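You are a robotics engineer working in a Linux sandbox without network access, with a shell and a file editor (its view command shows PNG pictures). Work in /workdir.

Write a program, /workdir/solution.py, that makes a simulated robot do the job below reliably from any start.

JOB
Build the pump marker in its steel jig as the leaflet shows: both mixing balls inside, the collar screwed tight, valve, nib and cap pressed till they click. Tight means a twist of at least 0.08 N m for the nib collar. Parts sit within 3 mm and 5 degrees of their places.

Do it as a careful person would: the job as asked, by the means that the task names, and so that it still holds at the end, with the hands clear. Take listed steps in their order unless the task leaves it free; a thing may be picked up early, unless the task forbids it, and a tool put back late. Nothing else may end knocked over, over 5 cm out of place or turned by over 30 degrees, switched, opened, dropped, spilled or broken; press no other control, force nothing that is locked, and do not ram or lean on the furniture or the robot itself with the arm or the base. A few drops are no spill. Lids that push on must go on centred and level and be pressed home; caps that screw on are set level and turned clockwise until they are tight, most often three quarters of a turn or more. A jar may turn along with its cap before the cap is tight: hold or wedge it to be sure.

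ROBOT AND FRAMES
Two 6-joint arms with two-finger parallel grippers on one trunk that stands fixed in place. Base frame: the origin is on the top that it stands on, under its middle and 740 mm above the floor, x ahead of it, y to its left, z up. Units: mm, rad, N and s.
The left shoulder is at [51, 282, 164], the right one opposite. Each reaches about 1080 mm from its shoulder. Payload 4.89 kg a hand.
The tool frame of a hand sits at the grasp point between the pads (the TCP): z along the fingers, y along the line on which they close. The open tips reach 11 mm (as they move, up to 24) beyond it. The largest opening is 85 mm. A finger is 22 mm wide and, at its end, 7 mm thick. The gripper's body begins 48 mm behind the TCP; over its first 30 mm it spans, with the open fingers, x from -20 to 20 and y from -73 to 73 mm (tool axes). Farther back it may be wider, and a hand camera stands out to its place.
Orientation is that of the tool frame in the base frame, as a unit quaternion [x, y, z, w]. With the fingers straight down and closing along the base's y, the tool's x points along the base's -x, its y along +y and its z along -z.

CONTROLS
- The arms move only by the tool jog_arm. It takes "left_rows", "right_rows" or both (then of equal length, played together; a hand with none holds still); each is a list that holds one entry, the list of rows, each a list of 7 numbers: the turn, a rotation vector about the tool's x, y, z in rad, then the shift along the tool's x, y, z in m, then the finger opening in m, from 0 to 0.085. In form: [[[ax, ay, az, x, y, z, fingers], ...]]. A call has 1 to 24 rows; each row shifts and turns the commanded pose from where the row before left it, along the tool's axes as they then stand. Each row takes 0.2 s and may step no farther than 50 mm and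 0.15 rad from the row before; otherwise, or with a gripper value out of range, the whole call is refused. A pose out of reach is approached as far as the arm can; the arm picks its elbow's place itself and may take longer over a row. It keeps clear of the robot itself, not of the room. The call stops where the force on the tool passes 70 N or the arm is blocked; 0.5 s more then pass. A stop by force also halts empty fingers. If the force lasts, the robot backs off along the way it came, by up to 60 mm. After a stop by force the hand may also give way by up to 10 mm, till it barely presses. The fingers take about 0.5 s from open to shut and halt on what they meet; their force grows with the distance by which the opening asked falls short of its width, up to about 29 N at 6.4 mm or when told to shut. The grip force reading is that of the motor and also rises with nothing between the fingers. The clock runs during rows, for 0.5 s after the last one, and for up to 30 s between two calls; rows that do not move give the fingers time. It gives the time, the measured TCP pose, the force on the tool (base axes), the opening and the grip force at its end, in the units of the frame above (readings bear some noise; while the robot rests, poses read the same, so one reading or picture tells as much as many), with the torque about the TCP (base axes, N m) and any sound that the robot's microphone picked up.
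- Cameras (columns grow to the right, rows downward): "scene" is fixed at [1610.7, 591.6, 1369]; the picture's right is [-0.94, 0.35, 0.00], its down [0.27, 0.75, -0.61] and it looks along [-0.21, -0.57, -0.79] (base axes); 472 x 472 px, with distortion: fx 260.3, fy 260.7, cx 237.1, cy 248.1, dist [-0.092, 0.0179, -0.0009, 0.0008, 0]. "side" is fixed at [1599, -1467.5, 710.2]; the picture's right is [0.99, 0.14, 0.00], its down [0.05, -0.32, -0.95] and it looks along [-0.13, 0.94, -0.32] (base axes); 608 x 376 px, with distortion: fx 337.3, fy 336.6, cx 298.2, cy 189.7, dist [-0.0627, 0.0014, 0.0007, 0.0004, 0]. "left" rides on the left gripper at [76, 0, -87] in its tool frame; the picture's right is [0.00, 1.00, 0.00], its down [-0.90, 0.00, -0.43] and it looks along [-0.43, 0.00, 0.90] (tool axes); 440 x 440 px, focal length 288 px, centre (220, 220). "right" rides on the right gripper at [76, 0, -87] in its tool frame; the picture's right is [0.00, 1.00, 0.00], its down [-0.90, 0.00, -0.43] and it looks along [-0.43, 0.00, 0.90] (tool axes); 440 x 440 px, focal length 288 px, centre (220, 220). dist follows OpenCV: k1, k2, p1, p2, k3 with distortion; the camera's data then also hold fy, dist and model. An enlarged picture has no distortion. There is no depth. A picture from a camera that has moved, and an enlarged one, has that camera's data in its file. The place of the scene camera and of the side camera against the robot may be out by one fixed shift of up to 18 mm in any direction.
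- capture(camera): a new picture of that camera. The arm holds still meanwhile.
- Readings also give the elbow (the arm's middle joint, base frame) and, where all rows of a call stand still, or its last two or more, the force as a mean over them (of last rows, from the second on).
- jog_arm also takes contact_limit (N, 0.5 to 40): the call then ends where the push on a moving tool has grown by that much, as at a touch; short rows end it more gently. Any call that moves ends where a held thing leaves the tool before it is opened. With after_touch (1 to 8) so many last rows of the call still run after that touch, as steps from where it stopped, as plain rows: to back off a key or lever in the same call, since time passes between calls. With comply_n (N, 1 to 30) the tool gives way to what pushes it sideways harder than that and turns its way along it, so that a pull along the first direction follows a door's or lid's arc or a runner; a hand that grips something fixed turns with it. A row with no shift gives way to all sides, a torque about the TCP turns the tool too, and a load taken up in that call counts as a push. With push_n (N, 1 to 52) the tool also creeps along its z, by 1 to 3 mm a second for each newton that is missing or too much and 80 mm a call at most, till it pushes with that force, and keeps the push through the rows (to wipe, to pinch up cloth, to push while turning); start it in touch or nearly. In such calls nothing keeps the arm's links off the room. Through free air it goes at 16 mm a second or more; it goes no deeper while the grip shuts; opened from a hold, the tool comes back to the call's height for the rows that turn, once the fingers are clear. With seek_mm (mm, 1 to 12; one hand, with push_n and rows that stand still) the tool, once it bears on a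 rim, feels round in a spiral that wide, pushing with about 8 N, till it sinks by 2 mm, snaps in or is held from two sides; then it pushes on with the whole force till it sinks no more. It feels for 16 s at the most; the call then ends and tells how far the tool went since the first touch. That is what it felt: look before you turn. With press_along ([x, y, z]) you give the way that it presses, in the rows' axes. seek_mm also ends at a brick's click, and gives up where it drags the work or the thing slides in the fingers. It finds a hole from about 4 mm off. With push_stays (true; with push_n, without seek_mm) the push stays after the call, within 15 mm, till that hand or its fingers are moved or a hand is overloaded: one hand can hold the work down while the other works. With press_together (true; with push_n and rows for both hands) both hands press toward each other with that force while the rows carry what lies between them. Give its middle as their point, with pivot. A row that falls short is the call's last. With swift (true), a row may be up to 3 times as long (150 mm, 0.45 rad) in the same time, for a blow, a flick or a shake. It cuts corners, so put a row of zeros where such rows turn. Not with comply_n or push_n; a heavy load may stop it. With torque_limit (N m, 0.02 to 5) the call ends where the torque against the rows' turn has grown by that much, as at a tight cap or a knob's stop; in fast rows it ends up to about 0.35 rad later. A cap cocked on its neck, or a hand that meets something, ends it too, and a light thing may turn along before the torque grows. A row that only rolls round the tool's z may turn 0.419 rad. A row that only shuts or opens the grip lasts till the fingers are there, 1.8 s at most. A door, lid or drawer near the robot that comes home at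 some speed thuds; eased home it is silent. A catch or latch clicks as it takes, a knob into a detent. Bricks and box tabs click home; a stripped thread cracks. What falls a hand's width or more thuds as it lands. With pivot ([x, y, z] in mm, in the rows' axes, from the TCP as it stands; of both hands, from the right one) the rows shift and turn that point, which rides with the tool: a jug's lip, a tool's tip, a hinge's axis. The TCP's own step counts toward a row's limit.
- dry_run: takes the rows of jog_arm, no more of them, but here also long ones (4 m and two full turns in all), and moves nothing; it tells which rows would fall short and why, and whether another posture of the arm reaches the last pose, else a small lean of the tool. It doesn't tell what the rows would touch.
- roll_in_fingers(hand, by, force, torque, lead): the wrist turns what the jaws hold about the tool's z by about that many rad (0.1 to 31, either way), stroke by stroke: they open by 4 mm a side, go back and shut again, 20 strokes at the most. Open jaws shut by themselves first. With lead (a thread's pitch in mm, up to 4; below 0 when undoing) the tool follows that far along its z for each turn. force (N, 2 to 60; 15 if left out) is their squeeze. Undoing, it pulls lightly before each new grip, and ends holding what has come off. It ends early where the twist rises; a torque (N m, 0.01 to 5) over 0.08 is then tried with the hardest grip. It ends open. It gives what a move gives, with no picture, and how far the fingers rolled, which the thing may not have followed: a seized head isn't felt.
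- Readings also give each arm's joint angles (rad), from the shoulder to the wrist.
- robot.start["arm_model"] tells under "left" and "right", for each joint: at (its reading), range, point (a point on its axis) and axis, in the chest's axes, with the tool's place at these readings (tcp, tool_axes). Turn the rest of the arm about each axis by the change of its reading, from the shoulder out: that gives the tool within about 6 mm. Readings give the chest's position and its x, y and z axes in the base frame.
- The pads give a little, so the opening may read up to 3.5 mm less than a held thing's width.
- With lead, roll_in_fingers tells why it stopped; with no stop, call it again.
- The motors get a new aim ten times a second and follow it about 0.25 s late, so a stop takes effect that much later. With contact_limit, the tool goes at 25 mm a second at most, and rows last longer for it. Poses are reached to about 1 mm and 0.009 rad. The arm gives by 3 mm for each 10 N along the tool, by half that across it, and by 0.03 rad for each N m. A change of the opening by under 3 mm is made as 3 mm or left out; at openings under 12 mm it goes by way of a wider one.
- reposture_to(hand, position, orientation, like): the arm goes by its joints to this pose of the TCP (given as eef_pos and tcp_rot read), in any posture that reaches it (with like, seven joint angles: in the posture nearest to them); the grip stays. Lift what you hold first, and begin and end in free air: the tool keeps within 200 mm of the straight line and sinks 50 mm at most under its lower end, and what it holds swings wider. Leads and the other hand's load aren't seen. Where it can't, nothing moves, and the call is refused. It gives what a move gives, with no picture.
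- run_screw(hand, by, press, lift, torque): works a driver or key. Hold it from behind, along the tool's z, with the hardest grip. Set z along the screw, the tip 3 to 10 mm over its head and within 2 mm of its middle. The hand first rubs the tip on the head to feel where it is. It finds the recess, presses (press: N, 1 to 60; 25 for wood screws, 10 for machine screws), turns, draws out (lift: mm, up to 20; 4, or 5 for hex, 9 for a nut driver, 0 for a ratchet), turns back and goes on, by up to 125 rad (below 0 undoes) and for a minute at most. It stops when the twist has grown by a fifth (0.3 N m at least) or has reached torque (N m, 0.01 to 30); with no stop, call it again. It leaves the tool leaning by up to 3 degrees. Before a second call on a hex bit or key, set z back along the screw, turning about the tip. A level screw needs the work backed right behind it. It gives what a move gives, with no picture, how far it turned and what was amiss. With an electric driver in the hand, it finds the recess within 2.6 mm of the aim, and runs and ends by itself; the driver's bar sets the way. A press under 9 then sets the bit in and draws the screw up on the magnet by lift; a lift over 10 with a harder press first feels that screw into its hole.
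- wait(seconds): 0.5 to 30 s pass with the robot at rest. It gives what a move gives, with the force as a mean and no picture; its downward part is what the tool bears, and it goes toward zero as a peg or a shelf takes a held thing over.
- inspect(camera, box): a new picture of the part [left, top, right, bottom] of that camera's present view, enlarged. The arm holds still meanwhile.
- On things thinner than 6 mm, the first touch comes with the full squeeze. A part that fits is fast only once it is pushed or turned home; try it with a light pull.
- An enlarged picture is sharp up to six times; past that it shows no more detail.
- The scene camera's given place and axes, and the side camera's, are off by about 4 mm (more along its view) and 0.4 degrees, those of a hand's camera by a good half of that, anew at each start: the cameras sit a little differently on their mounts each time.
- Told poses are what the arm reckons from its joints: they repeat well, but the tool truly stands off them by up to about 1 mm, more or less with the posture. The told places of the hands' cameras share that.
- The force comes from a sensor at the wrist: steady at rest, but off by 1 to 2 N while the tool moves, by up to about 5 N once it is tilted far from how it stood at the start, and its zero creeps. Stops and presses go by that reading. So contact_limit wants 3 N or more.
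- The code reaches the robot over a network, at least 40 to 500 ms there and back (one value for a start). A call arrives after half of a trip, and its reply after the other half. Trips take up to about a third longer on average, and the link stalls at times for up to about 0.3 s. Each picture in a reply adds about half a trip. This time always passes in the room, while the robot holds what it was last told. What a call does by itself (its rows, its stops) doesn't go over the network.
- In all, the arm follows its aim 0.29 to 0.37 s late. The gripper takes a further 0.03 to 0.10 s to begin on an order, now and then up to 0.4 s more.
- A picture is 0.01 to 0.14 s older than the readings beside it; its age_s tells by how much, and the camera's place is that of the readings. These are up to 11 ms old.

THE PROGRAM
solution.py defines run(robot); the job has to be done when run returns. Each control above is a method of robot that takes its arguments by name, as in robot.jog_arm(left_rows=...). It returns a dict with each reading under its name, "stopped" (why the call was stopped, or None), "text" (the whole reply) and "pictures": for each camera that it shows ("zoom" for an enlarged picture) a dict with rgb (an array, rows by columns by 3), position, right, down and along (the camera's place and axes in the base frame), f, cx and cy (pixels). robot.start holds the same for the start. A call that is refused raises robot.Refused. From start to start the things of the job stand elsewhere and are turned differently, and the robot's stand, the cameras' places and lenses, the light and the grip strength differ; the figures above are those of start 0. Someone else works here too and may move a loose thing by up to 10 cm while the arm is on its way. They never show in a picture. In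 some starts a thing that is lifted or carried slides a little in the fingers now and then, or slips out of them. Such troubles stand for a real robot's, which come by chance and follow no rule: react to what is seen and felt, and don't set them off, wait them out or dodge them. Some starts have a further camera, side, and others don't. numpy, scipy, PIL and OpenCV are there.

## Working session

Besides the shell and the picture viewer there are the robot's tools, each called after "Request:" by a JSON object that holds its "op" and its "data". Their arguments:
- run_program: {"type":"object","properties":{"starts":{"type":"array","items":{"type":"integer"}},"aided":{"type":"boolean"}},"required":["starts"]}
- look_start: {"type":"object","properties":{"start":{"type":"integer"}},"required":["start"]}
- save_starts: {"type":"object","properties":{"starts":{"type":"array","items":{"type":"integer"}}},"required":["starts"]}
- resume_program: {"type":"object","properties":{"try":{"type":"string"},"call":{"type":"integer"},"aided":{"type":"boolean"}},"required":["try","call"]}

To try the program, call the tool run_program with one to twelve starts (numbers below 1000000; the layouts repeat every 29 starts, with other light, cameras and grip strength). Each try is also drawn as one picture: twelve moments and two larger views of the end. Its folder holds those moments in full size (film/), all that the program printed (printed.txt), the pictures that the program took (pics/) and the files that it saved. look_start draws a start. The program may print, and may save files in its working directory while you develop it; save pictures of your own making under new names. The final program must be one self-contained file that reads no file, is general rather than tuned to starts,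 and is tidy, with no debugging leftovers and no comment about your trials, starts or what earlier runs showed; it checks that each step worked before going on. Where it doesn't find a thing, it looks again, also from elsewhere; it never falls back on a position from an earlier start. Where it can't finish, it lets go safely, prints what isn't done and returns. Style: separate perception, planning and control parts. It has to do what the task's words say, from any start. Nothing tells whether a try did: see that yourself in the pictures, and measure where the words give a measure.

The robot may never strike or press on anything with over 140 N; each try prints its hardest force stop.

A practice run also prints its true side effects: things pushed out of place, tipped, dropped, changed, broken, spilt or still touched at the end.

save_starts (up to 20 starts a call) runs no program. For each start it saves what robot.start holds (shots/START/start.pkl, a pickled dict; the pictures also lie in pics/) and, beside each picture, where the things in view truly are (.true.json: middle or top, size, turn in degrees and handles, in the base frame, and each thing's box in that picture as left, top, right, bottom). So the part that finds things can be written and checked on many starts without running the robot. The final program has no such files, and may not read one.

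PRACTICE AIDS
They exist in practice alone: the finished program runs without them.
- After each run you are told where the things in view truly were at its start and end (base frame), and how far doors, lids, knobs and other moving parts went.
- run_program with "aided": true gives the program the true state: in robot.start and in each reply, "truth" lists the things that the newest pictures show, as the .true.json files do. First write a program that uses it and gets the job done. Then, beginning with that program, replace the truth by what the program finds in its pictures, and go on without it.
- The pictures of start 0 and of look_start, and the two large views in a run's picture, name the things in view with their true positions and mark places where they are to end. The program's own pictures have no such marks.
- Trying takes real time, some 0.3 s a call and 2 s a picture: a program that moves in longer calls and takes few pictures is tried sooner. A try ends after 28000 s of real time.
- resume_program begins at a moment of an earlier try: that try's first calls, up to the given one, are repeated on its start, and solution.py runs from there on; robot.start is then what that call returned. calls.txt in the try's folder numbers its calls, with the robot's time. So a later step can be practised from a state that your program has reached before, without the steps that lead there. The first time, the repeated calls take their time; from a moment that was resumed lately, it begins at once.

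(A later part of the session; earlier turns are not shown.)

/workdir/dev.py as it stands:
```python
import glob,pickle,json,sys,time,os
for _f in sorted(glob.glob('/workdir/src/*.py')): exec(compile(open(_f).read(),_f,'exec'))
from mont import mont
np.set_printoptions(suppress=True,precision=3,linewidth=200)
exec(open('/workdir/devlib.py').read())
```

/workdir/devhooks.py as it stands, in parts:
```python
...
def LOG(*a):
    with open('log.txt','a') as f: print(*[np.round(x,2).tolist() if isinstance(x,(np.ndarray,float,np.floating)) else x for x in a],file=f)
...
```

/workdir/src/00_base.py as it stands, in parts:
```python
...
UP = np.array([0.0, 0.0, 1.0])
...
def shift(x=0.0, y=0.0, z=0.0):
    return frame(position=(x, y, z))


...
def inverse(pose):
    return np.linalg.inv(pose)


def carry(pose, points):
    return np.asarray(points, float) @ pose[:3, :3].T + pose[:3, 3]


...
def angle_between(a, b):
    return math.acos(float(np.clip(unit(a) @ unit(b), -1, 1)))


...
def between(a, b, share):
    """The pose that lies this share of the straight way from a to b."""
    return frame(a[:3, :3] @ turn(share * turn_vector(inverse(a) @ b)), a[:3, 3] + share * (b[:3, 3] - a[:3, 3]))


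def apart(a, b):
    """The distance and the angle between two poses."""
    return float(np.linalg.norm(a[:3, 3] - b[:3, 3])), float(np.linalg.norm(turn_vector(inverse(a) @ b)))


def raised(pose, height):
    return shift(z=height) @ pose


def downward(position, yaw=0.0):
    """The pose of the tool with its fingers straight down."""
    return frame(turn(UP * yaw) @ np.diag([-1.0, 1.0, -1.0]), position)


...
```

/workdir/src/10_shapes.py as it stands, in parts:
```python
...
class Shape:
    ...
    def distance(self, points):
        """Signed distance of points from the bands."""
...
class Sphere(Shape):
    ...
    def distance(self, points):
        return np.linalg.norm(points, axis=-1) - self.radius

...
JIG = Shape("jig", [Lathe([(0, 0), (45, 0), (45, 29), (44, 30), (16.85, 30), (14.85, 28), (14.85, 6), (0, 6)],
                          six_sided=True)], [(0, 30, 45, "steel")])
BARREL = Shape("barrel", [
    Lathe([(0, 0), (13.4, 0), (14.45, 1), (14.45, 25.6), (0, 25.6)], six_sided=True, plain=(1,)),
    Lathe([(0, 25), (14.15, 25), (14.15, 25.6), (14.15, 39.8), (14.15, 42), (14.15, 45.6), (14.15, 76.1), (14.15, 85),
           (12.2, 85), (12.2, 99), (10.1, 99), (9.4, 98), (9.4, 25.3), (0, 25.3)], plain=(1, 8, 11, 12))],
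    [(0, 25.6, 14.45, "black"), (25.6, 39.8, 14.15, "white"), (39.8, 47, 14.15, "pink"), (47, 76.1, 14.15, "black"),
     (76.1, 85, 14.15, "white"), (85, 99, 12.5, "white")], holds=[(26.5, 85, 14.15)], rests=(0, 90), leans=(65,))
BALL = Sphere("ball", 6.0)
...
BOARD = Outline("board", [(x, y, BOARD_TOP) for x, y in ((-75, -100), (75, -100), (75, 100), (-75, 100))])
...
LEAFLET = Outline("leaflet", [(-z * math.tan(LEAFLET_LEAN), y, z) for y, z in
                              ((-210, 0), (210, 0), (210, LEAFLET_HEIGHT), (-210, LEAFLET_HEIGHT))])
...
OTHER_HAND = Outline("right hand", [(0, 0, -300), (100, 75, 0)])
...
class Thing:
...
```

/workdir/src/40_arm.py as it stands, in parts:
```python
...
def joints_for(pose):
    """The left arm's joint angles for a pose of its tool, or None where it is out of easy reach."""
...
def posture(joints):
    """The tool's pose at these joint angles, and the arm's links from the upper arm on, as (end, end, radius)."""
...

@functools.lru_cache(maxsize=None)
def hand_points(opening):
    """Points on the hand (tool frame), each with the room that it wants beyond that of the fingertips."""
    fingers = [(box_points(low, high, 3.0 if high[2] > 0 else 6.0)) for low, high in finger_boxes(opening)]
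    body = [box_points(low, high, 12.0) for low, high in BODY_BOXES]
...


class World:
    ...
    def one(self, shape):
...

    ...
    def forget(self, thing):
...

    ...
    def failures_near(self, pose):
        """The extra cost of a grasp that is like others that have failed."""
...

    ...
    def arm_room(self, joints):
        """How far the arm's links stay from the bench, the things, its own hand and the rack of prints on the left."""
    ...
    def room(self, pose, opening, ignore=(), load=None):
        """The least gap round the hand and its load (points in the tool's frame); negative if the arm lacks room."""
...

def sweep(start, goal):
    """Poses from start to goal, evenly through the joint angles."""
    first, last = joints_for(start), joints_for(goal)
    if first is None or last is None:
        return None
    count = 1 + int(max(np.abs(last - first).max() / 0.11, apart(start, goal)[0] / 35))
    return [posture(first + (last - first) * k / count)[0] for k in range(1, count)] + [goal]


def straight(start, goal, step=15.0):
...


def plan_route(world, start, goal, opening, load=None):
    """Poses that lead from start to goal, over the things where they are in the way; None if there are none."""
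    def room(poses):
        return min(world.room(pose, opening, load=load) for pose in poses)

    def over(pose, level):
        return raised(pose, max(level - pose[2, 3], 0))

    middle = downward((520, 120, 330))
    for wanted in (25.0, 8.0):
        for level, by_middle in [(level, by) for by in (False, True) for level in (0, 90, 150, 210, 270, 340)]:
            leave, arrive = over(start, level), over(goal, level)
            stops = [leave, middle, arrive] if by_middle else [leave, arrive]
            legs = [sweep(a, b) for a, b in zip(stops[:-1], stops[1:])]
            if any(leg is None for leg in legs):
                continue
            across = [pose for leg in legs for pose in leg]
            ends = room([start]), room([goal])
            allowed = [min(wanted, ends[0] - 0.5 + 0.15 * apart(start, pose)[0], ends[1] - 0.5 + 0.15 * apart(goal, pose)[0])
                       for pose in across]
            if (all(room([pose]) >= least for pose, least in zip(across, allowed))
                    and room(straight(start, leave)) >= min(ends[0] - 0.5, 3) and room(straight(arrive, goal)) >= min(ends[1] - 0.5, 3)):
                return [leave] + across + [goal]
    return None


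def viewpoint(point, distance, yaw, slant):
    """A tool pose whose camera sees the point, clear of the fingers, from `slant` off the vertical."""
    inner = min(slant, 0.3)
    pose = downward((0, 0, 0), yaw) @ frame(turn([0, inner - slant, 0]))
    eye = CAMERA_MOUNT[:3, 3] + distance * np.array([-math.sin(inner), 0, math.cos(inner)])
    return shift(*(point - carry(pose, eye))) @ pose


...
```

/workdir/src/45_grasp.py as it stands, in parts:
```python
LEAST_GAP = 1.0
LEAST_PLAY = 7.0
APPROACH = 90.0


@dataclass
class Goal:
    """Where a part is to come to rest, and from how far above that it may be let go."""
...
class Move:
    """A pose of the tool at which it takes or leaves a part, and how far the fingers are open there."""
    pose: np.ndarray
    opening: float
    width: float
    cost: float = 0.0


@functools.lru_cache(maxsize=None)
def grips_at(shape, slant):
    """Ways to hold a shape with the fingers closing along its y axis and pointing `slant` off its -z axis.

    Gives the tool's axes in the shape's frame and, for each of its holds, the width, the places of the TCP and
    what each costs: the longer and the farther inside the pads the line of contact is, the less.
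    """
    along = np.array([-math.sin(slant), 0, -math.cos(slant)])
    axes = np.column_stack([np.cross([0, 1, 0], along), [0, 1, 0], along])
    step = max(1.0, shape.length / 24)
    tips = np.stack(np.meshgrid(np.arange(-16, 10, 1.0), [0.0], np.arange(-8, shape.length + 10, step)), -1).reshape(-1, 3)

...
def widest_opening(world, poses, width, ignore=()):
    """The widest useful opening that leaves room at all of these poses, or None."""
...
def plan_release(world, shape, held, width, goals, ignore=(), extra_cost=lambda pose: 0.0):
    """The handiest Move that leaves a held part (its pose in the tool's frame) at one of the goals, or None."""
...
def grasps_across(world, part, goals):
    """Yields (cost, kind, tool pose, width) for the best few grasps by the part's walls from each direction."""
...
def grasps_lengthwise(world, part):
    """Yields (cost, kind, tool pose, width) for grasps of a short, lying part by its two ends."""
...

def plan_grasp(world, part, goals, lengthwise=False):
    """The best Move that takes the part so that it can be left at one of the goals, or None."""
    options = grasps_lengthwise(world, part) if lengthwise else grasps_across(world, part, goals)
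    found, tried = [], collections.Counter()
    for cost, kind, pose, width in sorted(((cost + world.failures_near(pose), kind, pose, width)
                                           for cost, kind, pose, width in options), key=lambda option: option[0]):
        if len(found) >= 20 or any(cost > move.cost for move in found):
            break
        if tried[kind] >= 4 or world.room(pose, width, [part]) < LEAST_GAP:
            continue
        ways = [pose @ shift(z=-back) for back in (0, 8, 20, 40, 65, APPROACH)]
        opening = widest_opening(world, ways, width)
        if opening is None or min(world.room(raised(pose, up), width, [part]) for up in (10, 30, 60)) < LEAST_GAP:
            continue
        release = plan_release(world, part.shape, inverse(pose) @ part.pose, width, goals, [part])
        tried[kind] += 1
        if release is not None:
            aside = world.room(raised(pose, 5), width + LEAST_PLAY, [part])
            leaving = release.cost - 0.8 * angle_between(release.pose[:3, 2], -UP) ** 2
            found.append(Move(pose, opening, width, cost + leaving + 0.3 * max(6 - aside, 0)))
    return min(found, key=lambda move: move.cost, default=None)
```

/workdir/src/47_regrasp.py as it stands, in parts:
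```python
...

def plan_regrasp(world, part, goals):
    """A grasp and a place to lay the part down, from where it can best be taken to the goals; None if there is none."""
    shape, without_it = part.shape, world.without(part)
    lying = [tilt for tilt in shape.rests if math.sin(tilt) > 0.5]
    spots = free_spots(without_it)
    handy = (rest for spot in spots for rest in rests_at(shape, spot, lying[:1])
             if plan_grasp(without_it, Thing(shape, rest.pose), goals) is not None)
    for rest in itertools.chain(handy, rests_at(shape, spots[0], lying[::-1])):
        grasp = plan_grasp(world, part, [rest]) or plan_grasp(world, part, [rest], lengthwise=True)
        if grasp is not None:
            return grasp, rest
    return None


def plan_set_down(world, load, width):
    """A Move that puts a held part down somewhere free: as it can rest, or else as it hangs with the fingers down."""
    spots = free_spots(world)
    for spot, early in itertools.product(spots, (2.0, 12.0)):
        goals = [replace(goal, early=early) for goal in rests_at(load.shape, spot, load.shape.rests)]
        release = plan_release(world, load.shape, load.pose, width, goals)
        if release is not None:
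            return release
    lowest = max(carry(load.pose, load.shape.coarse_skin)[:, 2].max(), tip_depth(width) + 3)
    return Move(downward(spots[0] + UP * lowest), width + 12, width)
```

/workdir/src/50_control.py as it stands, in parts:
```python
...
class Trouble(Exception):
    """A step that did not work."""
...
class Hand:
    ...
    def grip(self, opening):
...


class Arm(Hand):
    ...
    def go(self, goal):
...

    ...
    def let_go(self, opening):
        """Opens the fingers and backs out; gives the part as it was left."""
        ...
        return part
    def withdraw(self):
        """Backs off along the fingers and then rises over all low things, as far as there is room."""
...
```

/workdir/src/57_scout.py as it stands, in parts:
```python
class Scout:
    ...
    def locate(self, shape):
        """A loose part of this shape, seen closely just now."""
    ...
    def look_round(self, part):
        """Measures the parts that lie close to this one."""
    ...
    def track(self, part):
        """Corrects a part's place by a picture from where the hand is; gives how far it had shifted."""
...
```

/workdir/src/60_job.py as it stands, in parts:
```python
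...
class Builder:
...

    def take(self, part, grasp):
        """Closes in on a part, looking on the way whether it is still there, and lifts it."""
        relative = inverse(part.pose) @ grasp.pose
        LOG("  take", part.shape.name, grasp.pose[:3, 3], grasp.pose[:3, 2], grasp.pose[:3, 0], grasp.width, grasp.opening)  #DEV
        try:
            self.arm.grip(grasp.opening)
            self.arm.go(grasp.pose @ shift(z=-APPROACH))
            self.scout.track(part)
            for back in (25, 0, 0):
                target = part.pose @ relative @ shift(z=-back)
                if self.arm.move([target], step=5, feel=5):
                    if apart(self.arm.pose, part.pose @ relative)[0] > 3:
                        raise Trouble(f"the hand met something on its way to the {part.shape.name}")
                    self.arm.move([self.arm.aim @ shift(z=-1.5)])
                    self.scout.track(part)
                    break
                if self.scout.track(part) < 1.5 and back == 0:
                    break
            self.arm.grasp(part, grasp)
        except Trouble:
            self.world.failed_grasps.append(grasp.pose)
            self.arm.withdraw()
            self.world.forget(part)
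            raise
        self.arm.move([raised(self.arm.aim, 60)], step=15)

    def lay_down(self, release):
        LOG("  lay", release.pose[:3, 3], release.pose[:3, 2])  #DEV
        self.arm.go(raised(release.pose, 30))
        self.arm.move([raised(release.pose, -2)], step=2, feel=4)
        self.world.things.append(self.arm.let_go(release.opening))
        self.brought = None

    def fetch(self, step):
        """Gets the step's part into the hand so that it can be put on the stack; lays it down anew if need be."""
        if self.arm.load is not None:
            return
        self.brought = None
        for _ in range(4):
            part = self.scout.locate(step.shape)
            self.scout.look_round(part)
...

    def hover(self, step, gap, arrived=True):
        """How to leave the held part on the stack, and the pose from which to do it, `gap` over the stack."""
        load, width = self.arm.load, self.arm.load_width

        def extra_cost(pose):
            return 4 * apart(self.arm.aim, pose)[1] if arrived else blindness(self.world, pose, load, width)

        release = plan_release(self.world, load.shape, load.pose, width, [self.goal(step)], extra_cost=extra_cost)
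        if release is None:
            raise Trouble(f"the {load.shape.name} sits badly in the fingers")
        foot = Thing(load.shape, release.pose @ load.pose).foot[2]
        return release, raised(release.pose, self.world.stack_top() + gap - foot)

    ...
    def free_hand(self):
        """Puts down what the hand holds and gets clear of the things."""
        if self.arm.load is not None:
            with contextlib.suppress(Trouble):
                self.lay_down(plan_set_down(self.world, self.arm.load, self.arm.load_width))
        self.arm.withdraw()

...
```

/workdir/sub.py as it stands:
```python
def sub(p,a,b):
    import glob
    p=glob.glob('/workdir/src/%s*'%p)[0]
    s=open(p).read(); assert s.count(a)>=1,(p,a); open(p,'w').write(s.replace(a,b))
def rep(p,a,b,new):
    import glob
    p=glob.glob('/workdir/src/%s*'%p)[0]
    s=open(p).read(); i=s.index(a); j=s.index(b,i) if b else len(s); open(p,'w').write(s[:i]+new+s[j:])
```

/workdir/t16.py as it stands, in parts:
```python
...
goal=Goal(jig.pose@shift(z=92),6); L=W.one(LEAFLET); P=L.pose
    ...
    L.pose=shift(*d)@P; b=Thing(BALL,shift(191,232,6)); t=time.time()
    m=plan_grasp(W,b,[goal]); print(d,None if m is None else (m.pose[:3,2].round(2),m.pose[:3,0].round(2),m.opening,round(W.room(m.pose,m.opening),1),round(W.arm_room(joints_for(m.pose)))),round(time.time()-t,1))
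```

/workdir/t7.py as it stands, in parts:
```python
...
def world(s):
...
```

```bash
cd /workdir; python3 - <<'E'
from sub import *
sub('45','''APPROACH = 90.0
''','''APPROACH = 90.0
LIFT = 60.0
CRAMPED_LIFT = 16.0
''')
sub('45','''    """A pose of the tool at which it takes or leaves a part, and how far the fingers are open there."""
    pose: np.ndarray
    opening: float
    width: float
    cost: float = 0.0
''','''    """A pose of the tool at which it takes or leaves a part, and how far the fingers are open there.

    The hand comes in along its fingers and lifts the part well clear; where it is cramped, it only dips down.
    """
    pose: np.ndarray
    opening: float
    width: float
    cost: float = 0.0
    cramped: bool = False

    def way_in(self):
        if self.cramped:
            return [raised(self.pose, CRAMPED_LIFT), self.pose]
        return [self.pose @ shift(z=-back) for back in (APPROACH, 25, 0)]

    def way_out(self):
        return raised(self.pose, CRAMPED_LIFT if self.cramped else LIFT)
''')
rep('45','def plan_grasp(',None,'''def plan_grasp(world, part, goals, lengthwise=False, cramped=False):
    """The best Move that takes the part so that it can be left at one of the goals, or None."""
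    options = grasps_lengthwise(world, part) if lengthwise else grasps_across(world, part, goals)
    found, tried = [], collections.Counter()
    for cost, kind, pose, width in sorted(((cost + world.failures_near(pose), kind, pose, width)
                                           for cost, kind, pose, width in options), key=lambda option: option[0]):
        if len(found) >= 20 or any(cost > move.cost for move in found):
            break
        if tried[kind] >= 4 or world.room(pose, width, [part]) < LEAST_GAP:
            continue
        move = Move(pose, width, width, cost, cramped)
        start, end = move.way_in()[0], move.way_out()
        move.opening = widest_opening(world, [between(pose, start, share) for share in (0, 0.1, 0.22, 0.45, 0.7, 1)], width)
        if move.opening is None or min(world.room(between(pose, end, share), width, [part]) for share in (0.17, 0.5, 1)) < LEAST_GAP:
            continue
        if cramped and plan_route(world, OVER_THE_BENCH, start, move.opening) is None:
            continue
        release = plan_release(world, part.shape, inverse(pose) @ part.pose, width, goals, [part])
        tried[kind] += 1
        if release is not None:
            aside = world.room(raised(pose, 5), width + LEAST_PLAY, [part])
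            move.cost += release.cost - 0.8 * angle_between(release.pose[:3, 2], -UP) ** 2 + 0.3 * max(6 - aside, 0)
            found.append(move)
    return min(found, key=lambda move: move.cost, default=None)
''')
sub('40','''    middle = downward((520, 120, 330))
''','')
sub('40','[leave, middle, arrive]','[leave, OVER_THE_BENCH, arrive]')
sub('40','''def sweep(start, goal):''','''OVER_THE_BENCH = downward((520, 120, 330))


def sweep(start, goal):''')
sub('47','def plan_regrasp(world, part, goals):','def plan_regrasp(world, part, goals, cramped=False):')
sub('47','grasp = plan_grasp(world, part, [rest]) or plan_grasp(world, part, [rest], lengthwise=True)','grasp = plan_grasp(world, part, [rest], False, cramped) or plan_grasp(world, part, [rest], True, cramped)')
sub('47','''def plan_set_down(''','''def plan_fetch(world, part, goal):
    """How to take a part to the goal: a grasp, and where to lay it down first if need be. None if there is no way."""
    for cramped in (False, True):
        grasp = plan_grasp(world, part, [goal], cramped=cramped)
        if grasp is not None:
            return grasp, None
        regrasp = None if part.shape is BALL else plan_regrasp(world, part, [goal], cramped)
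        if regrasp is not None:
            return regrasp
    return None


def plan_set_down(''')
rep('60','    def take(self','    def hover(','''    def take(self, part, grasp):
        """Closes in on a part, looking on the way whether it is still there, and lifts it."""
        start, *stations, last = [inverse(part.pose) @ pose for pose in grasp.way_in()]
        LOG("  take", part.shape.name, grasp.pose[:3, 3], grasp.pose[:3, 2], grasp.pose[:3, 0], grasp.width, grasp.opening, grasp.cramped)  #DEV
        try:
            self.arm.grip(grasp.opening)
            self.arm.go(part.pose @ start)
            self.scout.track(part)
            for station in stations + [last, last]:
                if self.arm.move([part.pose @ station], step=5, feel=5):
                    if apart(self.arm.pose, part.pose @ last)[0] > 3:
                        raise Trouble(f"the hand met something on its way to the {part.shape.name}")
                    self.arm.move([self.arm.aim @ shift(z=-1.5)])
                    self.scout.track(part)
                    break
                if self.scout.track(part) < 1.5 and station is last:
                    break
            self.arm.grasp(part, grasp)
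        except Trouble:
            self.world.failed_grasps.append(grasp.pose)
            self.arm.withdraw()
            self.world.forget(part)
            raise
        self.arm.move([replace(grasp, pose=self.arm.aim).way_out()], step=15)

    def lay_down(self, rest=None):
        """Puts the held part down, at the given Goal if the hand can."""
        load, width = self.arm.load, self.arm.load_width
        release = rest and plan_release(self.world, load.shape, load.pose, width, [rest])
        release = release or plan_set_down(self.world, load, width)
        LOG("  lay", release.pose[:3, 3], release.pose[:3, 2])  #DEV
        self.arm.go(raised(release.pose, 30))
        self.arm.move([raised(release.pose, -2)], step=2, feel=4)
        self.world.things.append(self.arm.let_go(release.opening))
        self.brought = None

    def fetch(self, step):
        """Gets the step's part into the hand so that it can be put on the stack; lays it down anew if need be."""
        if self.arm.load is not None:
            return
        self.brought = None
        for _ in range(4):
            part = self.scout.locate(step.shape)
            self.scout.look_round(part)
            plan = plan_fetch(self.world, part, self.goal(step))
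            if plan is None:
                self.world.forget(part)
                break
            grasp, rest = plan
            self.take(part, grasp)
            if rest is None:
                return
            self.lay_down(rest)
        raise Trouble(f"the {step.shape.name} lies where the fingers can't take it")

''')
sub('60','self.lay_down(plan_set_down(self.world, self.arm.load, self.arm.load_width))','self.lay_down()')
E
sed -i 's/m=plan_grasp(W,b,\[goal\]);/m=plan_grasp(W,b,[goal],cramped=True);/' t16.py; python3 t16.py
```

```text
(0, 0, 0) (array([-0.61, -0.61, -0.5 ]), array([-0.35, -0.35,  0.87]), 19.0, 1.5, 14) 1.9
(4, 0, 0) (array([-0.61, -0.61, -0.5 ]), array([-0.35, -0.35,  0.87]), 19.0, 2.5, 14) 2.5
(-4, 0, 0) None 1.8
(0, 3, 0) None 1.6
(0, -3, 0) (array([-0.61, -0.61, -0.5 ]), array([-0.35, -0.35,  0.87]), 19.0, 2.5, 14) 2.4
(4, 3, 0) None 1.5
```

```bash
cd /workdir; cat > t17.py <<'E'
exec(open('t7.py').read().split("if __name__")[0])
W=world(144); jig=W.one(JIG); W.things=[t for t in W.things if t.shape in (JIG,BOARD,LEAFLET,OTHER_HAND)]+[Thing(BARREL,jig.pose@shift(z=40.5))]
goal=Goal(jig.pose@shift(z=92),6); b=Thing(BALL,shift(191,232,6)); L=W.one(LEAFLET); P=L.pose
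for d in [(-4,0,0),(0,3,0),(4,3,0),(-4,4,0)]:
  L.pose=shift(*d)@P; print(d)
  O=sorted(grasps_across(W,b,[goal]),key=lambda o:o[0])
  for c,k,p,w in O:
    if W.room(p,w,[b])<-3: continue
    def worst(q,op):
        pts,wa=hand_points(op); dd=L.distance(carry(q,pts)); i=np.argmin(dd-wa); return pts[i].round().tolist(),round(dd[i],1)
    print(round(c,1),p[:3,3].round(1),[round(W.room(raised(p,x),19),1) for x in (0,8,16)],worst(p,19),worst(raised(p,16),19),plan_route(W,OVER_THE_BENCH,raised(p,16),19) is not None)
E
python3 t17.py | sed 's/np.float64//g'
```

```text
(-4, 0, 0)
1.7 [197.3 238.3  27. ] [-2.9, -4.2, -6.0] ([18.0, -52.0, -37.0], (2.3)) ([18.0, -52.0, -32.0], (-1.5)) True
2.4 [200.7 241.7  24. ] [2.5, 0.8, -1.4] ([18.0, -52.0, -26.0], (7.0)) ([18.0, -52.0, -21.0], (2.1)) True
2.6 [200.7 241.7  23. ] [1.5, 0.9, -1.0] ([18.0, -52.0, -26.0], (7.3)) ([18.0, -52.0, -21.0], (2.5)) True
2.8 [201.5 242.5  23. ] [1.5, 1.4, -1.0] ([18.0, -52.0, -26.0], (7.4)) ([18.0, -52.0, -21.0], (2.5)) True
2.8 [197.3 238.3  27. ] [-2.9, -4.2, -6.0] ([-18.0, 52.0, -37.0], (2.3)) ([-18.0, 52.0, -32.0], (-1.5)) True
(0, 3, 0)
2.4 [200.7 241.7  24. ] [2.1, 0.4, -2.2] ([18.0, -52.0, -32.0], (6.7)) ([18.0, -52.0, -26.0], (1.9)) True
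2.6 [200.7 241.7  23. ] [1.5, 0.5, -1.9] ([18.0, -52.0, -32.0], (7.0)) ([18.0, -52.0, -26.0], (2.2)) True
2.8 [201.5 242.5  23. ] [1.5, 1.1, -1.6] ([18.0, -52.0, -32.0], (7.2)) ([18.0, -52.0, -26.0], (2.5)) True
(4, 3, 0)
2.4 [200.7 241.7  24. ] [1.8, 1.9, 0.3] ([20.0, -62.0, -48.0], (8.0)) ([18.0, -52.0, -32.0], (4.9)) True
2.6 [200.7 241.7  23. ] [1.5, 2.2, 0.4] ([20.0, -62.0, -48.0], (7.9)) ([18.0, -52.0, -32.0], (4.9)) True
2.8 [201.5 242.5  23. ] [1.5, 2.3, 0.9] ([20.0, -62.0, -48.0], (8.8)) ([18.0, -52.0, -26.0], (5.0)) True
(-4, 4, 0)
2.4 [200.7 241.7  24. ] [-0.5, -2.5, -3.4] ([18.0, -52.0, -32.0], (4.1)) ([18.0, -52.0, -26.0], (0.6)) True
2.6 [200.7 241.7  23. ] [-0.3, -2.1, -3.4] ([18.0, -52.0, -32.0], (4.2)) ([18.0, -52.0, -26.0], (0.6)) True
2.8 [201.5 242.5  23. ] [0.2, -2.2, -2.7] ([18.0, -52.0, -32.0], (4.8)) ([18.0, -52.0, -26.0], (1.3)) True
```

```bash
cd /workdir; cat > t17.py <<'E'
exec(open('t7.py').read().split("if __name__")[0])
W=world(144); jig=W.one(JIG); W.things=[t for t in W.things if t.shape in (JIG,BOARD,LEAFLET,OTHER_HAND)]+[Thing(BARREL,jig.pose@shift(z=40.5))]
goal=Goal(jig.pose@shift(z=92),6); b=Thing(BALL,shift(191,232,6)); L=W.one(LEAFLET); P=L.pose
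for d in [(0,0,0),(-4,0,0),(0,3,0),(4,3,0),(-4,4,0)]:
  L.pose=shift(*d)@P; print(d)
  O=sorted(grasps_across(W,b,[goal]),key=lambda o:o[0])
  for c,k,p,w in [o for o in O if abs(o[2][2,3]-24)<.1 and W.room(o[2],12,[b])>-3][:1]:
    for back,up in ((0,10),(5,8),(8,8),(10,10),(15,10),(20,10),(20,5)):
        q=raised(p@shift(z=-back),up); j=sweep(q,OVER_THE_BENCH)
        print('  ',back,up,round(W.room(q,19),1),plan_route(W,OVER_THE_BENCH,q,19) is not None,[round(W.room(x,19)) for x in j[:4]],[round(W.room(between(q,j[0],s),19)) for s in (.25,.5,.75)],[round(W.arm_room(joints_for(x))) for x in j[:4]])
E
python3 t17.py | sed 's/np.float64//g'
```

```text
(0, 0, 0)
   0 10 2.0 True [9, 22, 31, 32] [0, 2, 4] [12, 7, 16, 33]
   5 8 3.3 False [13, 0, 32, 32] [3, 5, 8] [9, 5, 16, 33]
   8 8 3.3 False [16, -2, 32, 32] [5, 7, 11] [7, 3, 16, 32]
   10 10 3.9 False [19, -2, 32, 32] [6, 8, 13] [6, 3, 15, 32]
   15 10 7.0 False [-2, -4, 32, 32] [9, 13, 18] [3, 1, 15, 30]
   20 10 10.1 False [-5, -6, 32, 32] [13, 17, -1] [0, -1, 14, 29]
   20 5 10.1 False [-6, -6, 32, 32] [12, 16, -1] [-1, -1, 14, 29]
(-4, 0, 0)
   0 10 0.6 True [12, 22, 32, 32] [0, 2, 6] [12, 7, 16, 33]
   5 8 1.2 False [16, 0, 32, 32] [3, 5, 10] [9, 5, 16, 33]
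   8 8 2.7 False [18, -2, 32, 32] [5, 8, 13] [7, 3, 16, 32]
   10 10 4.0 False [21, -2, 32, 32] [6, 10, 15] [6, 3, 15, 32]
   15 10 7.1 False [-2, -4, 32, 32] [10, 15, 20] [3, 1, 15, 30]
   20 10 10.5 False [-5, -6, 32, 32] [14, 19, -1] [0, -1, 14, 29]
   20 5 10.2 False [-6, -6, 32, 32] [13, 18, -1] [-1, -1, 14, 29]
(0, 3, 0)
   0 10 0.2 True [7, 20, 29, 32] [-2, -1, 2] [12, 7, 16, 33]
   5 8 0.7 False [11, 0, 32, 32] [0, 2, 6] [9, 5, 16, 33]
   8 8 0.8 False [14, -2, 32, 32] [2, 4, 8] [7, 3, 16, 32]
   10 10 0.9 False [17, -2, 32, 32] [3, 6, 11] [6, 3, 15, 32]
   15 10 4.0 False [-2, -4, 32, 32] [6, 10, 15] [3, 1, 15, 30]
   20 10 7.1 False [-5, -6, 32, 32] [10, 15, -1] [0, -1, 14, 29]
   20 5 7.1 False [-6, -6, 32, 32] [9, 13, -1] [-1, -1, 14, 29]
(4, 3, 0)
   0 10 1.3 False [5, 21, 28, 32] [0, -1, 1] [12, 7, 16, 33]
   5 8 2.4 False [9, 0, 31, 32] [1, 2, 4] [9, 5, 16, 33]
   8 8 2.8 False [12, -2, 32, 32] [2, 4, 6] [7, 3, 16, 32]
   10 10 2.3 False [14, -2, 32, 32] [3, 5, 9] [6, 3, 15, 32]
   15 10 4.0 False [-2, -4, 32, 32] [6, 8, 13] [3, 1, 15, 30]
   20 10 7.1 False [-5, -6, 32, 32] [9, 13, -1] [0, -1, 14, 29]
   20 5 7.1 False [-6, -6, 32, 32] [9, 12, -1] [-1, -1, 14, 29]
(-4, 4, 0)
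   0 10 -3.3 True [10, 19, 29, 32] [-4, -2, 4] [12, 7, 16, 33]
   5 8 -1.8 False [14, 0, 32, 32] [-1, 2, 7] [9, 5, 16, 33]
   8 8 -1.3 False [16, -2, 32, 32] [1, 4, 10] [7, 3, 16, 32]
   10 10 -0.0 False [19, -2, 32, 32] [2, 7, 13] [6, 3, 15, 32]
   15 10 3.1 False [-2, -4, 32, 32] [6, 12, 18] [3, 1, 15, 30]
   20 10 6.6 False [-5, -6, 32, 32] [11, 16, -1] [0, -1, 14, 29]
   20 5 6.2 False [-6, -6, 32, 32] [10, 15, -1] [-1, -1, 14, 29]
```

```bash
cd /workdir; python3 - <<'E'
from sub import *
rep('40','def plan_route(','def viewpoint(','''def winding_route(start, goal, free):
    """A way for where the plain ones fail: from both ends, trees of joint angles grow at random till they meet."""
    random = np.random.default_rng(0)
    trees = [[[joints_for(pose)]] for pose in (start, goal)]
    if any(tree[0][0] is None for tree in trees):
        return None

    def grow(tree, target):
        path = min(tree, key=lambda path: np.linalg.norm(path[-1] - target))
        for joints in np.linspace(path[-1], target, 2 + int(np.abs(target - path[-1]).max() / 0.03))[1:]:
            if not free(posture(joints)[0]):
                break
            path = path + [joints]
            tree.append(path)
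        return path

    for side in (0, 1) * 200:
        near = grow(trees[side], random.normal(trees[side][random.integers(len(trees[side]))][-1], 0.1))
        far = grow(trees[1 - side], near[-1])
        if np.allclose(near[-1], far[-1]):
            return [posture(joints)[0] for joints in (far + near[::-1] if side else near + far[::-1])]
    return None


def plan_route(world, start, goal, opening, load=None):
    """Poses that lead from start to goal, over the things where they are in the way; None if there are none."""
    def room(pose):
        return world.room(pose, opening, load=load)

    at_start, at_goal = room(start) - 0.5, room(goal) - 0.5

    def free(pose, wanted=8.0):
        return room(pose) >= min(wanted, at_start + 0.15 * apart(start, pose)[0], at_goal + 0.15 * apart(goal, pose)[0])

    for wanted, by, level in itertools.product((25.0, 8.0), ([], [OVER_THE_BENCH]), (0, 90, 150, 210, 270, 340)):
        leave, arrive = (raised(pose, max(level - pose[2, 3], 0)) for pose in (start, goal))
        legs = [sweep(a, b) for a, b in zip([leave] + by, by + [arrive])]
        if (all(legs) and all(free(pose, wanted) for leg in legs for pose in leg)
                and min(map(room, straight(start, leave))) >= min(at_start, 3)
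                and min(map(room, straight(arrive, goal))) >= min(at_goal, 3)):
            return [leave] + [pose for leg in legs for pose in leg] + [goal]
    return winding_route(start, goal, free)


''')
sub('45','CRAMPED_LIFT = 16.0','CRAMPED_APPROACH = 22.0')
rep('45','    The hand comes in along','    """\n    pose','''    The hand comes in along its fingers and lifts the part straight up. Where it is cramped, it comes in from
    close by and leaves the same way.
''')
rep('45','    def way_in(self)','\n\n@functools','''    def way_in(self):
        return [self.pose @ shift(z=-back) for back in ((CRAMPED_APPROACH, 0) if self.cramped else (APPROACH, 25, 0))]

    def way_out(self):
        return self.way_in()[0] if self.cramped else raised(self.pose, LIFT)
''')
E
cat > t16.py <<'E'
exec(open('t7.py').read().split("if __name__")[0])
W=world(144); jig=W.one(JIG); W.things=[t for t in W.things if t.shape in (JIG,BOARD,LEAFLET,OTHER_HAND)]+[Thing(BARREL,jig.pose@shift(z=40.5))]
goal=Goal(jig.pose@shift(z=92),6); L=W.one(LEAFLET); P=L.pose
for d in [(0,0,0),(4,0,0),(-4,0,0),(0,3,0),(0,-3,0),(4,3,0),(-4,4,0)]:
    L.pose=shift(*d)@P; b=Thing(BALL,shift(191,232,6)); t=time.time()
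    m=plan_grasp(W,b,[goal],cramped=True); print(d,None if m is None else (m.pose[:3,2].round(2),m.pose[:3,0].round(2),m.opening,round(W.room(m.pose,m.opening),1),round(W.arm_room(joints_for(m.pose)))),round(time.time()-t,1))
    if m:
        t=time.time(); r=plan_route(W,m.way_out(),downward((384,-82,170),-0.7),12); print('   ',len(r),[round(W.room(x,12)) for x in r],[round(W.arm_room(joints_for(x))) for x in r][:20],round(time.time()-t,1))
E
python3 t16.py
```

```text
(0, 0, 0) (array([-0.61, -0.61, -0.5 ]), array([-0.35, -0.35,  0.87]), 19.0, 2.5, 14) 6.7
    44 [13, 13, 10, 10, 10, 10, 11, 11, 9, 8, 8, 8, 9, 9, 10, 11, 13, 14, 16, 18, 21, 23, 23, 23, 25, 29, 32, 32, 32, 32, 32, 32, 32, 32, 32, 32, 32, 32, 32, 32, 27, 26, 32, 32] [18, 13, 19, 19, 18, 12, 5, 5, 10, 16, 22, 28, 36, 45, 47, 49, 52, 55, 58, 61] 1.1
(4, 0, 0) (array([-0.61, -0.61, -0.5 ]), array([-0.35, -0.35,  0.87]), 24.0, 2.6, 14) 6.3
    53 [13, 13, 12, 11, 11, 10, 10, 9, 9, 9, 9, 9, 8, 11, 13, 12, 17, 26, 30, 32, 32, 32, 32, 32, 28, 26, 20, 13, 17, 19, 22, 25, 24, 24, 27, 31, 32, 32, 32, 32, 32, 32, 32, 32, 32, 32, 32, 32, 32, 27, 25, 32, 32] [18, 13, 8, 5, 6, 11, 17, 23, 29, 36, 43, 49, 52, 53, 54, 54, 55, 55, 55, 56] 1.1
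(-4, 0, 0) (array([-0.61, -0.61, -0.5 ]), array([-0.35, -0.35,  0.87]), 19.0, 2.5, 14) 6.6
    44 [13, 13, 9, 9, 10, 10, 11, 11, 9, 8, 8, 8, 9, 9, 10, 11, 13, 14, 16, 18, 21, 23, 23, 23, 25, 29, 32, 32, 32, 32, 32, 32, 32, 32, 32, 32, 32, 32, 32, 32, 27, 26, 32, 32] [18, 13, 19, 19, 18, 12, 5, 5, 10, 16, 22, 28, 36, 42, 44, 47, 49, 52, 55, 58] 1.0
(0, 3, 0) (array([-0.61, -0.61, -0.5 ]), array([-0.35, -0.35,  0.87]), 19.0, 2.1, 14) 6.7
    46 [11, 11, 12, 11, 10, 9, 9, 9, 10, 11, 11, 15, 12, 8, 9, 9, 10, 10, 11, 14, 16, 18, 21, 23, 23, 23, 25, 29, 32, 32, 32, 32, 32, 32, 32, 32, 32, 32, 32, 32, 32, 32, 27, 26, 32, 32] [18, 13, 8, 5, 6, 12, 17, 23, 29, 35, 35, 33, 31, 28, 36, 42, 45, 47, 50, 53] 1.1
(0, -3, 0) (array([-0.61, -0.61, -0.5 ]), array([-0.35, -0.35,  0.87]), 24.0, 2.6, 14) 6.1
    44 [13, 13, 12, 12, 12, 11, 11, 11, 11, 11, 11, 11, 9, 8, 9, 10, 8, 11, 15, 17, 19, 22, 25, 24, 24, 27, 31, 32, 32, 32, 32, 32, 32, 32, 32, 32, 32, 32, 32, 32, 27, 25, 32, 32] [18, 13, 8, 6, 6, 11, 17, 23, 29, 36, 36, 31, 38, 45, 49, 52, 54, 57, 60, 63] 1.1
(4, 3, 0) (array([-0.61, -0.61, -0.5 ]), array([-0.35, -0.35,  0.87]), 24.0, 1.8, 14) 6.8
    43 [11, 11, 11, 11, 8, 10, 11, 9, 8, 8, 8, 9, 9, 10, 10, 9, 13, 16, 18, 21, 23, 23, 23, 25, 29, 32, 32, 32, 32, 32, 32, 32, 32, 32, 32, 32, 32, 32, 32, 27, 26, 32, 32] [18, 13, 8, 8, 12, 5, 5, 10, 16, 22, 28, 36, 45, 47, 50, 53, 56, 59, 62, 64] 1.0
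(-4, 4, 0) None 1.6
```

```bash
cd /workdir; cat > solution.py <<'E'
import numpy as np
def run(robot):
    last={}
    f=open('log.txt','w')
    for k in range(22):
        r=robot.wait(seconds=0.5 if k==0 else 6 if k<16 else 30); t=r['time']
        T=robot.capture(camera='left').get('truth') or []
        if not any('cap' in x['name'] for x in T): T=T+(robot.capture(camera='scene').get('truth') or [])
        for x in T:
            n=x['name'].split()[-1]; c=np.array(x['centre'])
            if n=='ball': continue
            if n not in last or np.abs(c-last[n]).max()>0.5: print(round(t),n,c.tolist(),x['tilt'],file=f,flush=True); last[n]=c
E
```

```text
(no output)
```

Request:
{"op": "run_program", "data": {"starts": [23,52,139,16,17,8], "aided": true}}

```text
start 23: the program ran to its end; ended at 297 s after 44 calls; force stops 0; side effects: none; picture: runs/043_start23/film.png
truly, at the start (base frame, mm): steel marker jig middle [395.0, -19.0, 15.0], turned 86.0 degrees; marker barrel middle [443.0, 252.0, 58.0], turned -11.0 degrees; mixing ball middle [515.0, 370.0, 6.0], turned 26.0 degrees; mixing ball middle [601.0, 175.0, 6.0], turned -93.0 degrees; pump valve middle [355.0, 142.0, 11.0], turned -91.0 degrees; nib collar middle [460.0, 182.0, 23.0], turned -93.0 degrees; felt nib middle [483.0, 295.0, 13.0], turned 77.0 degrees; pump marker cap middle [367.0, 260.0, 24.0], turned 172.0 degrees; marker parts board middle [440.0, 185.0, 8.0], turned 90.0 degrees; pump marker leaflet middle [215.0, 7.0, 133.0], turned 89.0 degrees
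truly, at the end (base frame, mm): steel marker jig middle [395.0, -19.0, 15.0], turned 86.0 degrees; marker barrel middle [443.0, 252.0, 58.0], turned -11.0 degrees; mixing ball middle [515.0, 370.0, 6.0], turned 26.0 degrees; mixing ball middle [601.0, 175.0, 6.0], turned -93.0 degrees; pump valve middle [355.0, 142.0, 11.0], turned -91.0 degrees; nib collar middle [460.0, 182.0, 23.0], turned -93.0 degrees; felt nib middle [483.0, 295.0, 13.0], turned 77.0 degrees; pump marker cap middle [367.0, 260.0, 24.0], turned 172.0 degrees; marker parts board middle [440.0, 185.0, 8.0], turned 90.0 degrees; pump marker leaflet middle [215.0, 7.0, 133.0], turned 89.0 degrees

start 52: the program crashed; ended at 1 s after 2 calls; force stops 0; side effects: none; picture: runs/043_start52/film.png
truly, at the start (base frame, mm): steel marker jig middle [395.0, -19.0, 15.0], turned 86.0 degrees; marker barrel middle [443.0, 252.0, 58.0], turned -11.0 degrees; mixing ball middle [515.0, 370.0, 6.0], turned 26.0 degrees; mixing ball middle [601.0, 175.0, 6.0], turned -93.0 degrees; pump valve middle [355.0, 142.0, 11.0], turned -91.0 degrees; nib collar middle [460.0, 182.0, 23.0], turned -93.0 degrees; felt nib middle [483.0, 295.0, 13.0], turned 77.0 degrees; pump marker cap middle [367.0, 260.0, 24.0], turned 172.0 degrees; marker parts board middle [440.0, 185.0, 8.0], turned 90.0 degrees; pump marker leaflet middle [215.0, 7.0, 133.0], turned 89.0 degrees; first print browser page middle [187.0, 692.0, 553.0], turned to -44.0 degrees (shut -55.0, open 55.0)
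truly, at the end (base frame, mm): steel marker jig middle [395.0, -19.0, 15.0], turned 86.0 degrees; marker barrel middle [443.0, 252.0, 58.0], turned -11.0 degrees; mixing ball middle [515.0, 370.0, 6.0], turned 26.0 degrees; mixing ball middle [601.0, 175.0, 6.0], turned -93.0 degrees; pump valve middle [355.0, 142.0, 11.0], turned -91.0 degrees; nib collar middle [460.0, 182.0, 23.0], turned -93.0 degrees; felt nib middle [483.0, 295.0, 13.0], turned 77.0 degrees; pump marker cap middle [367.0, 260.0, 24.0], turned 172.0 degrees; marker parts board middle [440.0, 185.0, 8.0], turned 90.0 degrees; pump marker leaflet middle [215.0, 7.0, 133.0], turned 89.0 degrees; first print browser page middle [187.0, 692.0, 553.0], turned to -44.0 degrees (shut -55.0, open 55.0)
truly, parts that move: first print browser page turns from -55 (shut) to 55 (open) degrees: -44 at the start, -44 to -44 on the way, -44 at the end
Traceback (most recent call last):
  File "solution.py", line 12, in run
    if n not in last or np.abs(c-last[n]).max()>0.5: print(round(t),n,c.tolist(),x['tilt'],file=f,flush=True); last[n]=c
                                                                                 ~^^^^^^^^
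KeyError: 'tilt'

start 139: the program crashed; ended at 1 s after 2 calls; force stops 0; side effects: none; picture: runs/043_start139/film.png
truly, at the start (base frame, mm): steel marker jig middle [395.0, -19.0, 15.0], turned 86.0 degrees; marker barrel middle [443.0, 252.0, 58.0], turned -11.0 degrees; mixing ball middle [515.0, 370.0, 6.0], turned 26.0 degrees; mixing ball middle [601.0, 175.0, 6.0], turned -93.0 degrees; pump valve middle [355.0, 142.0, 11.0], turned -91.0 degrees; nib collar middle [460.0, 182.0, 23.0], turned -93.0 degrees; felt nib middle [483.0, 295.0, 13.0], turned 77.0 degrees; pump marker cap middle [367.0, 260.0, 24.0], turned 172.0 degrees; pump marker leaflet middle [215.0, 7.0, 133.0], turned 89.0 degrees; marker parts board middle [440.0, 185.0, 8.0], turned 90.0 degrees; first print browser page middle [187.0, 692.0, 553.0], turned to -44.0 degrees (shut -55.0, open 55.0)
truly, at the end (base frame, mm): steel marker jig middle [395.0, -19.0, 15.0], turned 86.0 degrees; marker barrel middle [443.0, 252.0, 58.0], turned -11.0 degrees; mixing ball middle [515.0, 370.0, 6.0], turned 26.0 degrees; mixing ball middle [601.0, 175.0, 6.0], turned -93.0 degrees; pump valve middle [355.0, 142.0, 11.0], turned -91.0 degrees; nib collar middle [460.0, 182.0, 23.0], turned -93.0 degrees; felt nib middle [483.0, 295.0, 13.0], turned 77.0 degrees; pump marker cap middle [367.0, 260.0, 24.0], turned 172.0 degrees; pump marker leaflet middle [215.0, 7.0, 133.0], turned 89.0 degrees; marker parts board middle [440.0, 185.0, 8.0], turned 90.0 degrees; first print browser page middle [187.0, 692.0, 553.0], turned to -44.0 degrees (shut -55.0, open 55.0)
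truly, parts that move: first print browser page turns from -55 (shut) to 55 (open) degrees: -44 at the start, -44 to -44 on the way, -44 at the end
Traceback (most recent call last):
  File "solution.py", line 12, in run
    if n not in last or np.abs(c-last[n]).max()>0.5: print(round(t),n,c.tolist(),x['tilt'],file=f,flush=True); last[n]=c
                                                                                 ~^^^^^^^^
KeyError: 'tilt'

start 16: the program crashed; ended at 1 s after 2 calls; force stops 0; side effects: none; picture: runs/043_start16/film.png
truly, at the start (base frame, mm): steel marker jig middle [510.0, -99.0, 15.0], turned -25.0 degrees; marker barrel middle [486.0, 55.0, 58.0], turned -171.0 degrees; mixing ball middle [575.0, 155.0, 14.0], turned 43.0 degrees; mixing ball middle [536.0, 127.0, 14.0], turned -158.0 degrees; pump valve middle [616.0, 181.0, 19.0], turned -147.0 degrees; nib collar middle [621.0, 241.0, 18.0], turned 41.0 degrees; felt nib middle [570.0, 218.0, 16.0], turned -104.0 degrees; pump marker cap middle [487.0, 210.0, 23.0], turned -97.0 degrees; pump marker leaflet middle [304.0, -25.0, 133.0], turned 88.0 degrees; marker parts board middle [546.0, 122.0, 8.0], turned 88.0 degrees; first print browser page middle [287.0, 642.0, 553.0], turned to -44.0 degrees (shut -55.0, open 55.0)
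truly, at the end (base frame, mm): steel marker jig middle [510.0, -99.0, 15.0], turned -25.0 degrees; marker barrel middle [486.0, 55.0, 58.0], turned -171.0 degrees; mixing ball middle [575.0, 155.0, 14.0], turned 43.0 degrees; mixing ball middle [536.0, 127.0, 14.0], turned -158.0 degrees; pump valve middle [616.0, 181.0, 19.0], turned -147.0 degrees; nib collar middle [621.0, 241.0, 18.0], turned 41.0 degrees; felt nib middle [570.0, 218.0, 16.0], turned -104.0 degrees; pump marker cap middle [487.0, 210.0, 23.0], turned -97.0 degrees; pump marker leaflet middle [304.0, -25.0, 133.0], turned 88.0 degrees; marker parts board middle [546.0, 122.0, 8.0], turned 88.0 degrees; first print browser page middle [287.0, 642.0, 553.0], turned to -44.0 degrees (shut -55.0, open 55.0)
truly, parts that move: first print browser page turns from -55 (shut) to 55 (open) degrees: -44 at the start, -44 to -44 on the way, -44 at the end
Traceback (most recent call last):
  File "solution.py", line 12, in run
    if n not in last or np.abs(c-last[n]).max()>0.5: print(round(t),n,c.tolist(),x['tilt'],file=f,flush=True); last[n]=c
                                                                                 ~^^^^^^^^
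KeyError: 'tilt'

start 17: the program ran to its end; ended at 286 s after 44 calls; force stops 0; side effects: none; picture: runs/043_start17/film.png
truly, at the start (base frame, mm): steel marker jig middle [391.0, -99.0, 15.0], turned -129.0 degrees; marker barrel middle [528.0, 90.0, 58.0], turned 162.0 degrees; mixing ball middle [453.0, 156.0, 14.0], turned -159.0 degrees; mixing ball middle [477.0, 128.0, 14.0], turned 125.0 degrees; pump valve middle [382.0, 153.0, 19.0], turned -62.0 degrees; nib collar middle [478.0, 75.0, 23.0], turned 66.0 degrees; felt nib middle [377.0, 230.0, 16.0], turned 25.0 degrees; pump marker cap middle [425.0, 206.0, 24.0], turned 71.0 degrees; marker parts board middle [451.0, 141.0, 8.0], turned 98.0 degrees; pump marker leaflet middle [193.0, -79.0, 133.0], turned 93.0 degrees
truly, at the end (base frame, mm): steel marker jig middle [391.0, -99.0, 15.0], turned -129.0 degrees; marker barrel middle [528.0, 90.0, 58.0], turned 162.0 degrees; mixing ball middle [453.0, 156.0, 14.0], turned -159.0 degrees; mixing ball middle [477.0, 128.0, 14.0], turned 125.0 degrees; pump valve middle [382.0, 153.0, 19.0], turned -62.0 degrees; nib collar middle [478.0, 75.0, 23.0], turned 66.0 degrees; felt nib middle [377.0, 230.0, 16.0], turned 25.0 degrees; pump marker cap middle [425.0, 206.0, 24.0], turned 71.0 degrees; marker parts board middle [451.0, 141.0, 8.0], turned 98.0 degrees; pump marker leaflet middle [193.0, -79.0, 133.0], turned 93.0 degrees

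start 8: the program ran to its end; ended at 289 s after 44 calls; force stops 0; side effects: none; picture: runs/043_start8/film.png
truly, at the start (base frame, mm): steel marker jig middle [489.0, -88.0, 15.0], turned 68.0 degrees; marker barrel middle [332.0, 323.0, 14.0], turned 7.0 degrees; mixing ball middle [461.0, 103.0, 14.0], turned -107.0 degrees; pump valve middle [533.0, 393.0, 11.0], turned -36.0 degrees; nib collar middle [392.0, 50.0, 23.0], turned 28.0 degrees; pump marker cap middle [410.0, 115.0, 24.0], turned 127.0 degrees; marker parts board middle [440.0, 135.0, 8.0], turned 90.0 degrees; pump marker leaflet middle [206.0, -43.0, 133.0], turned 86.0 degrees
truly, at the end (base frame, mm): steel marker jig middle [489.0, -88.0, 15.0], turned 68.0 degrees; marker barrel middle [332.0, 323.0, 14.0], turned 7.0 degrees; mixing ball middle [461.0, 103.0, 14.0], turned -107.0 degrees; pump valve middle [533.0, 393.0, 11.0], turned -36.0 degrees; nib collar middle [392.0, 50.0, 23.0], turned 28.0 degrees; pump marker cap middle [410.0, 115.0, 24.0], turned 127.0 degrees; marker parts board middle [440.0, 135.0, 8.0], turned 90.0 degrees; pump marker leaflet middle [206.0, -43.0, 133.0], turned 86.0 degrees
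```

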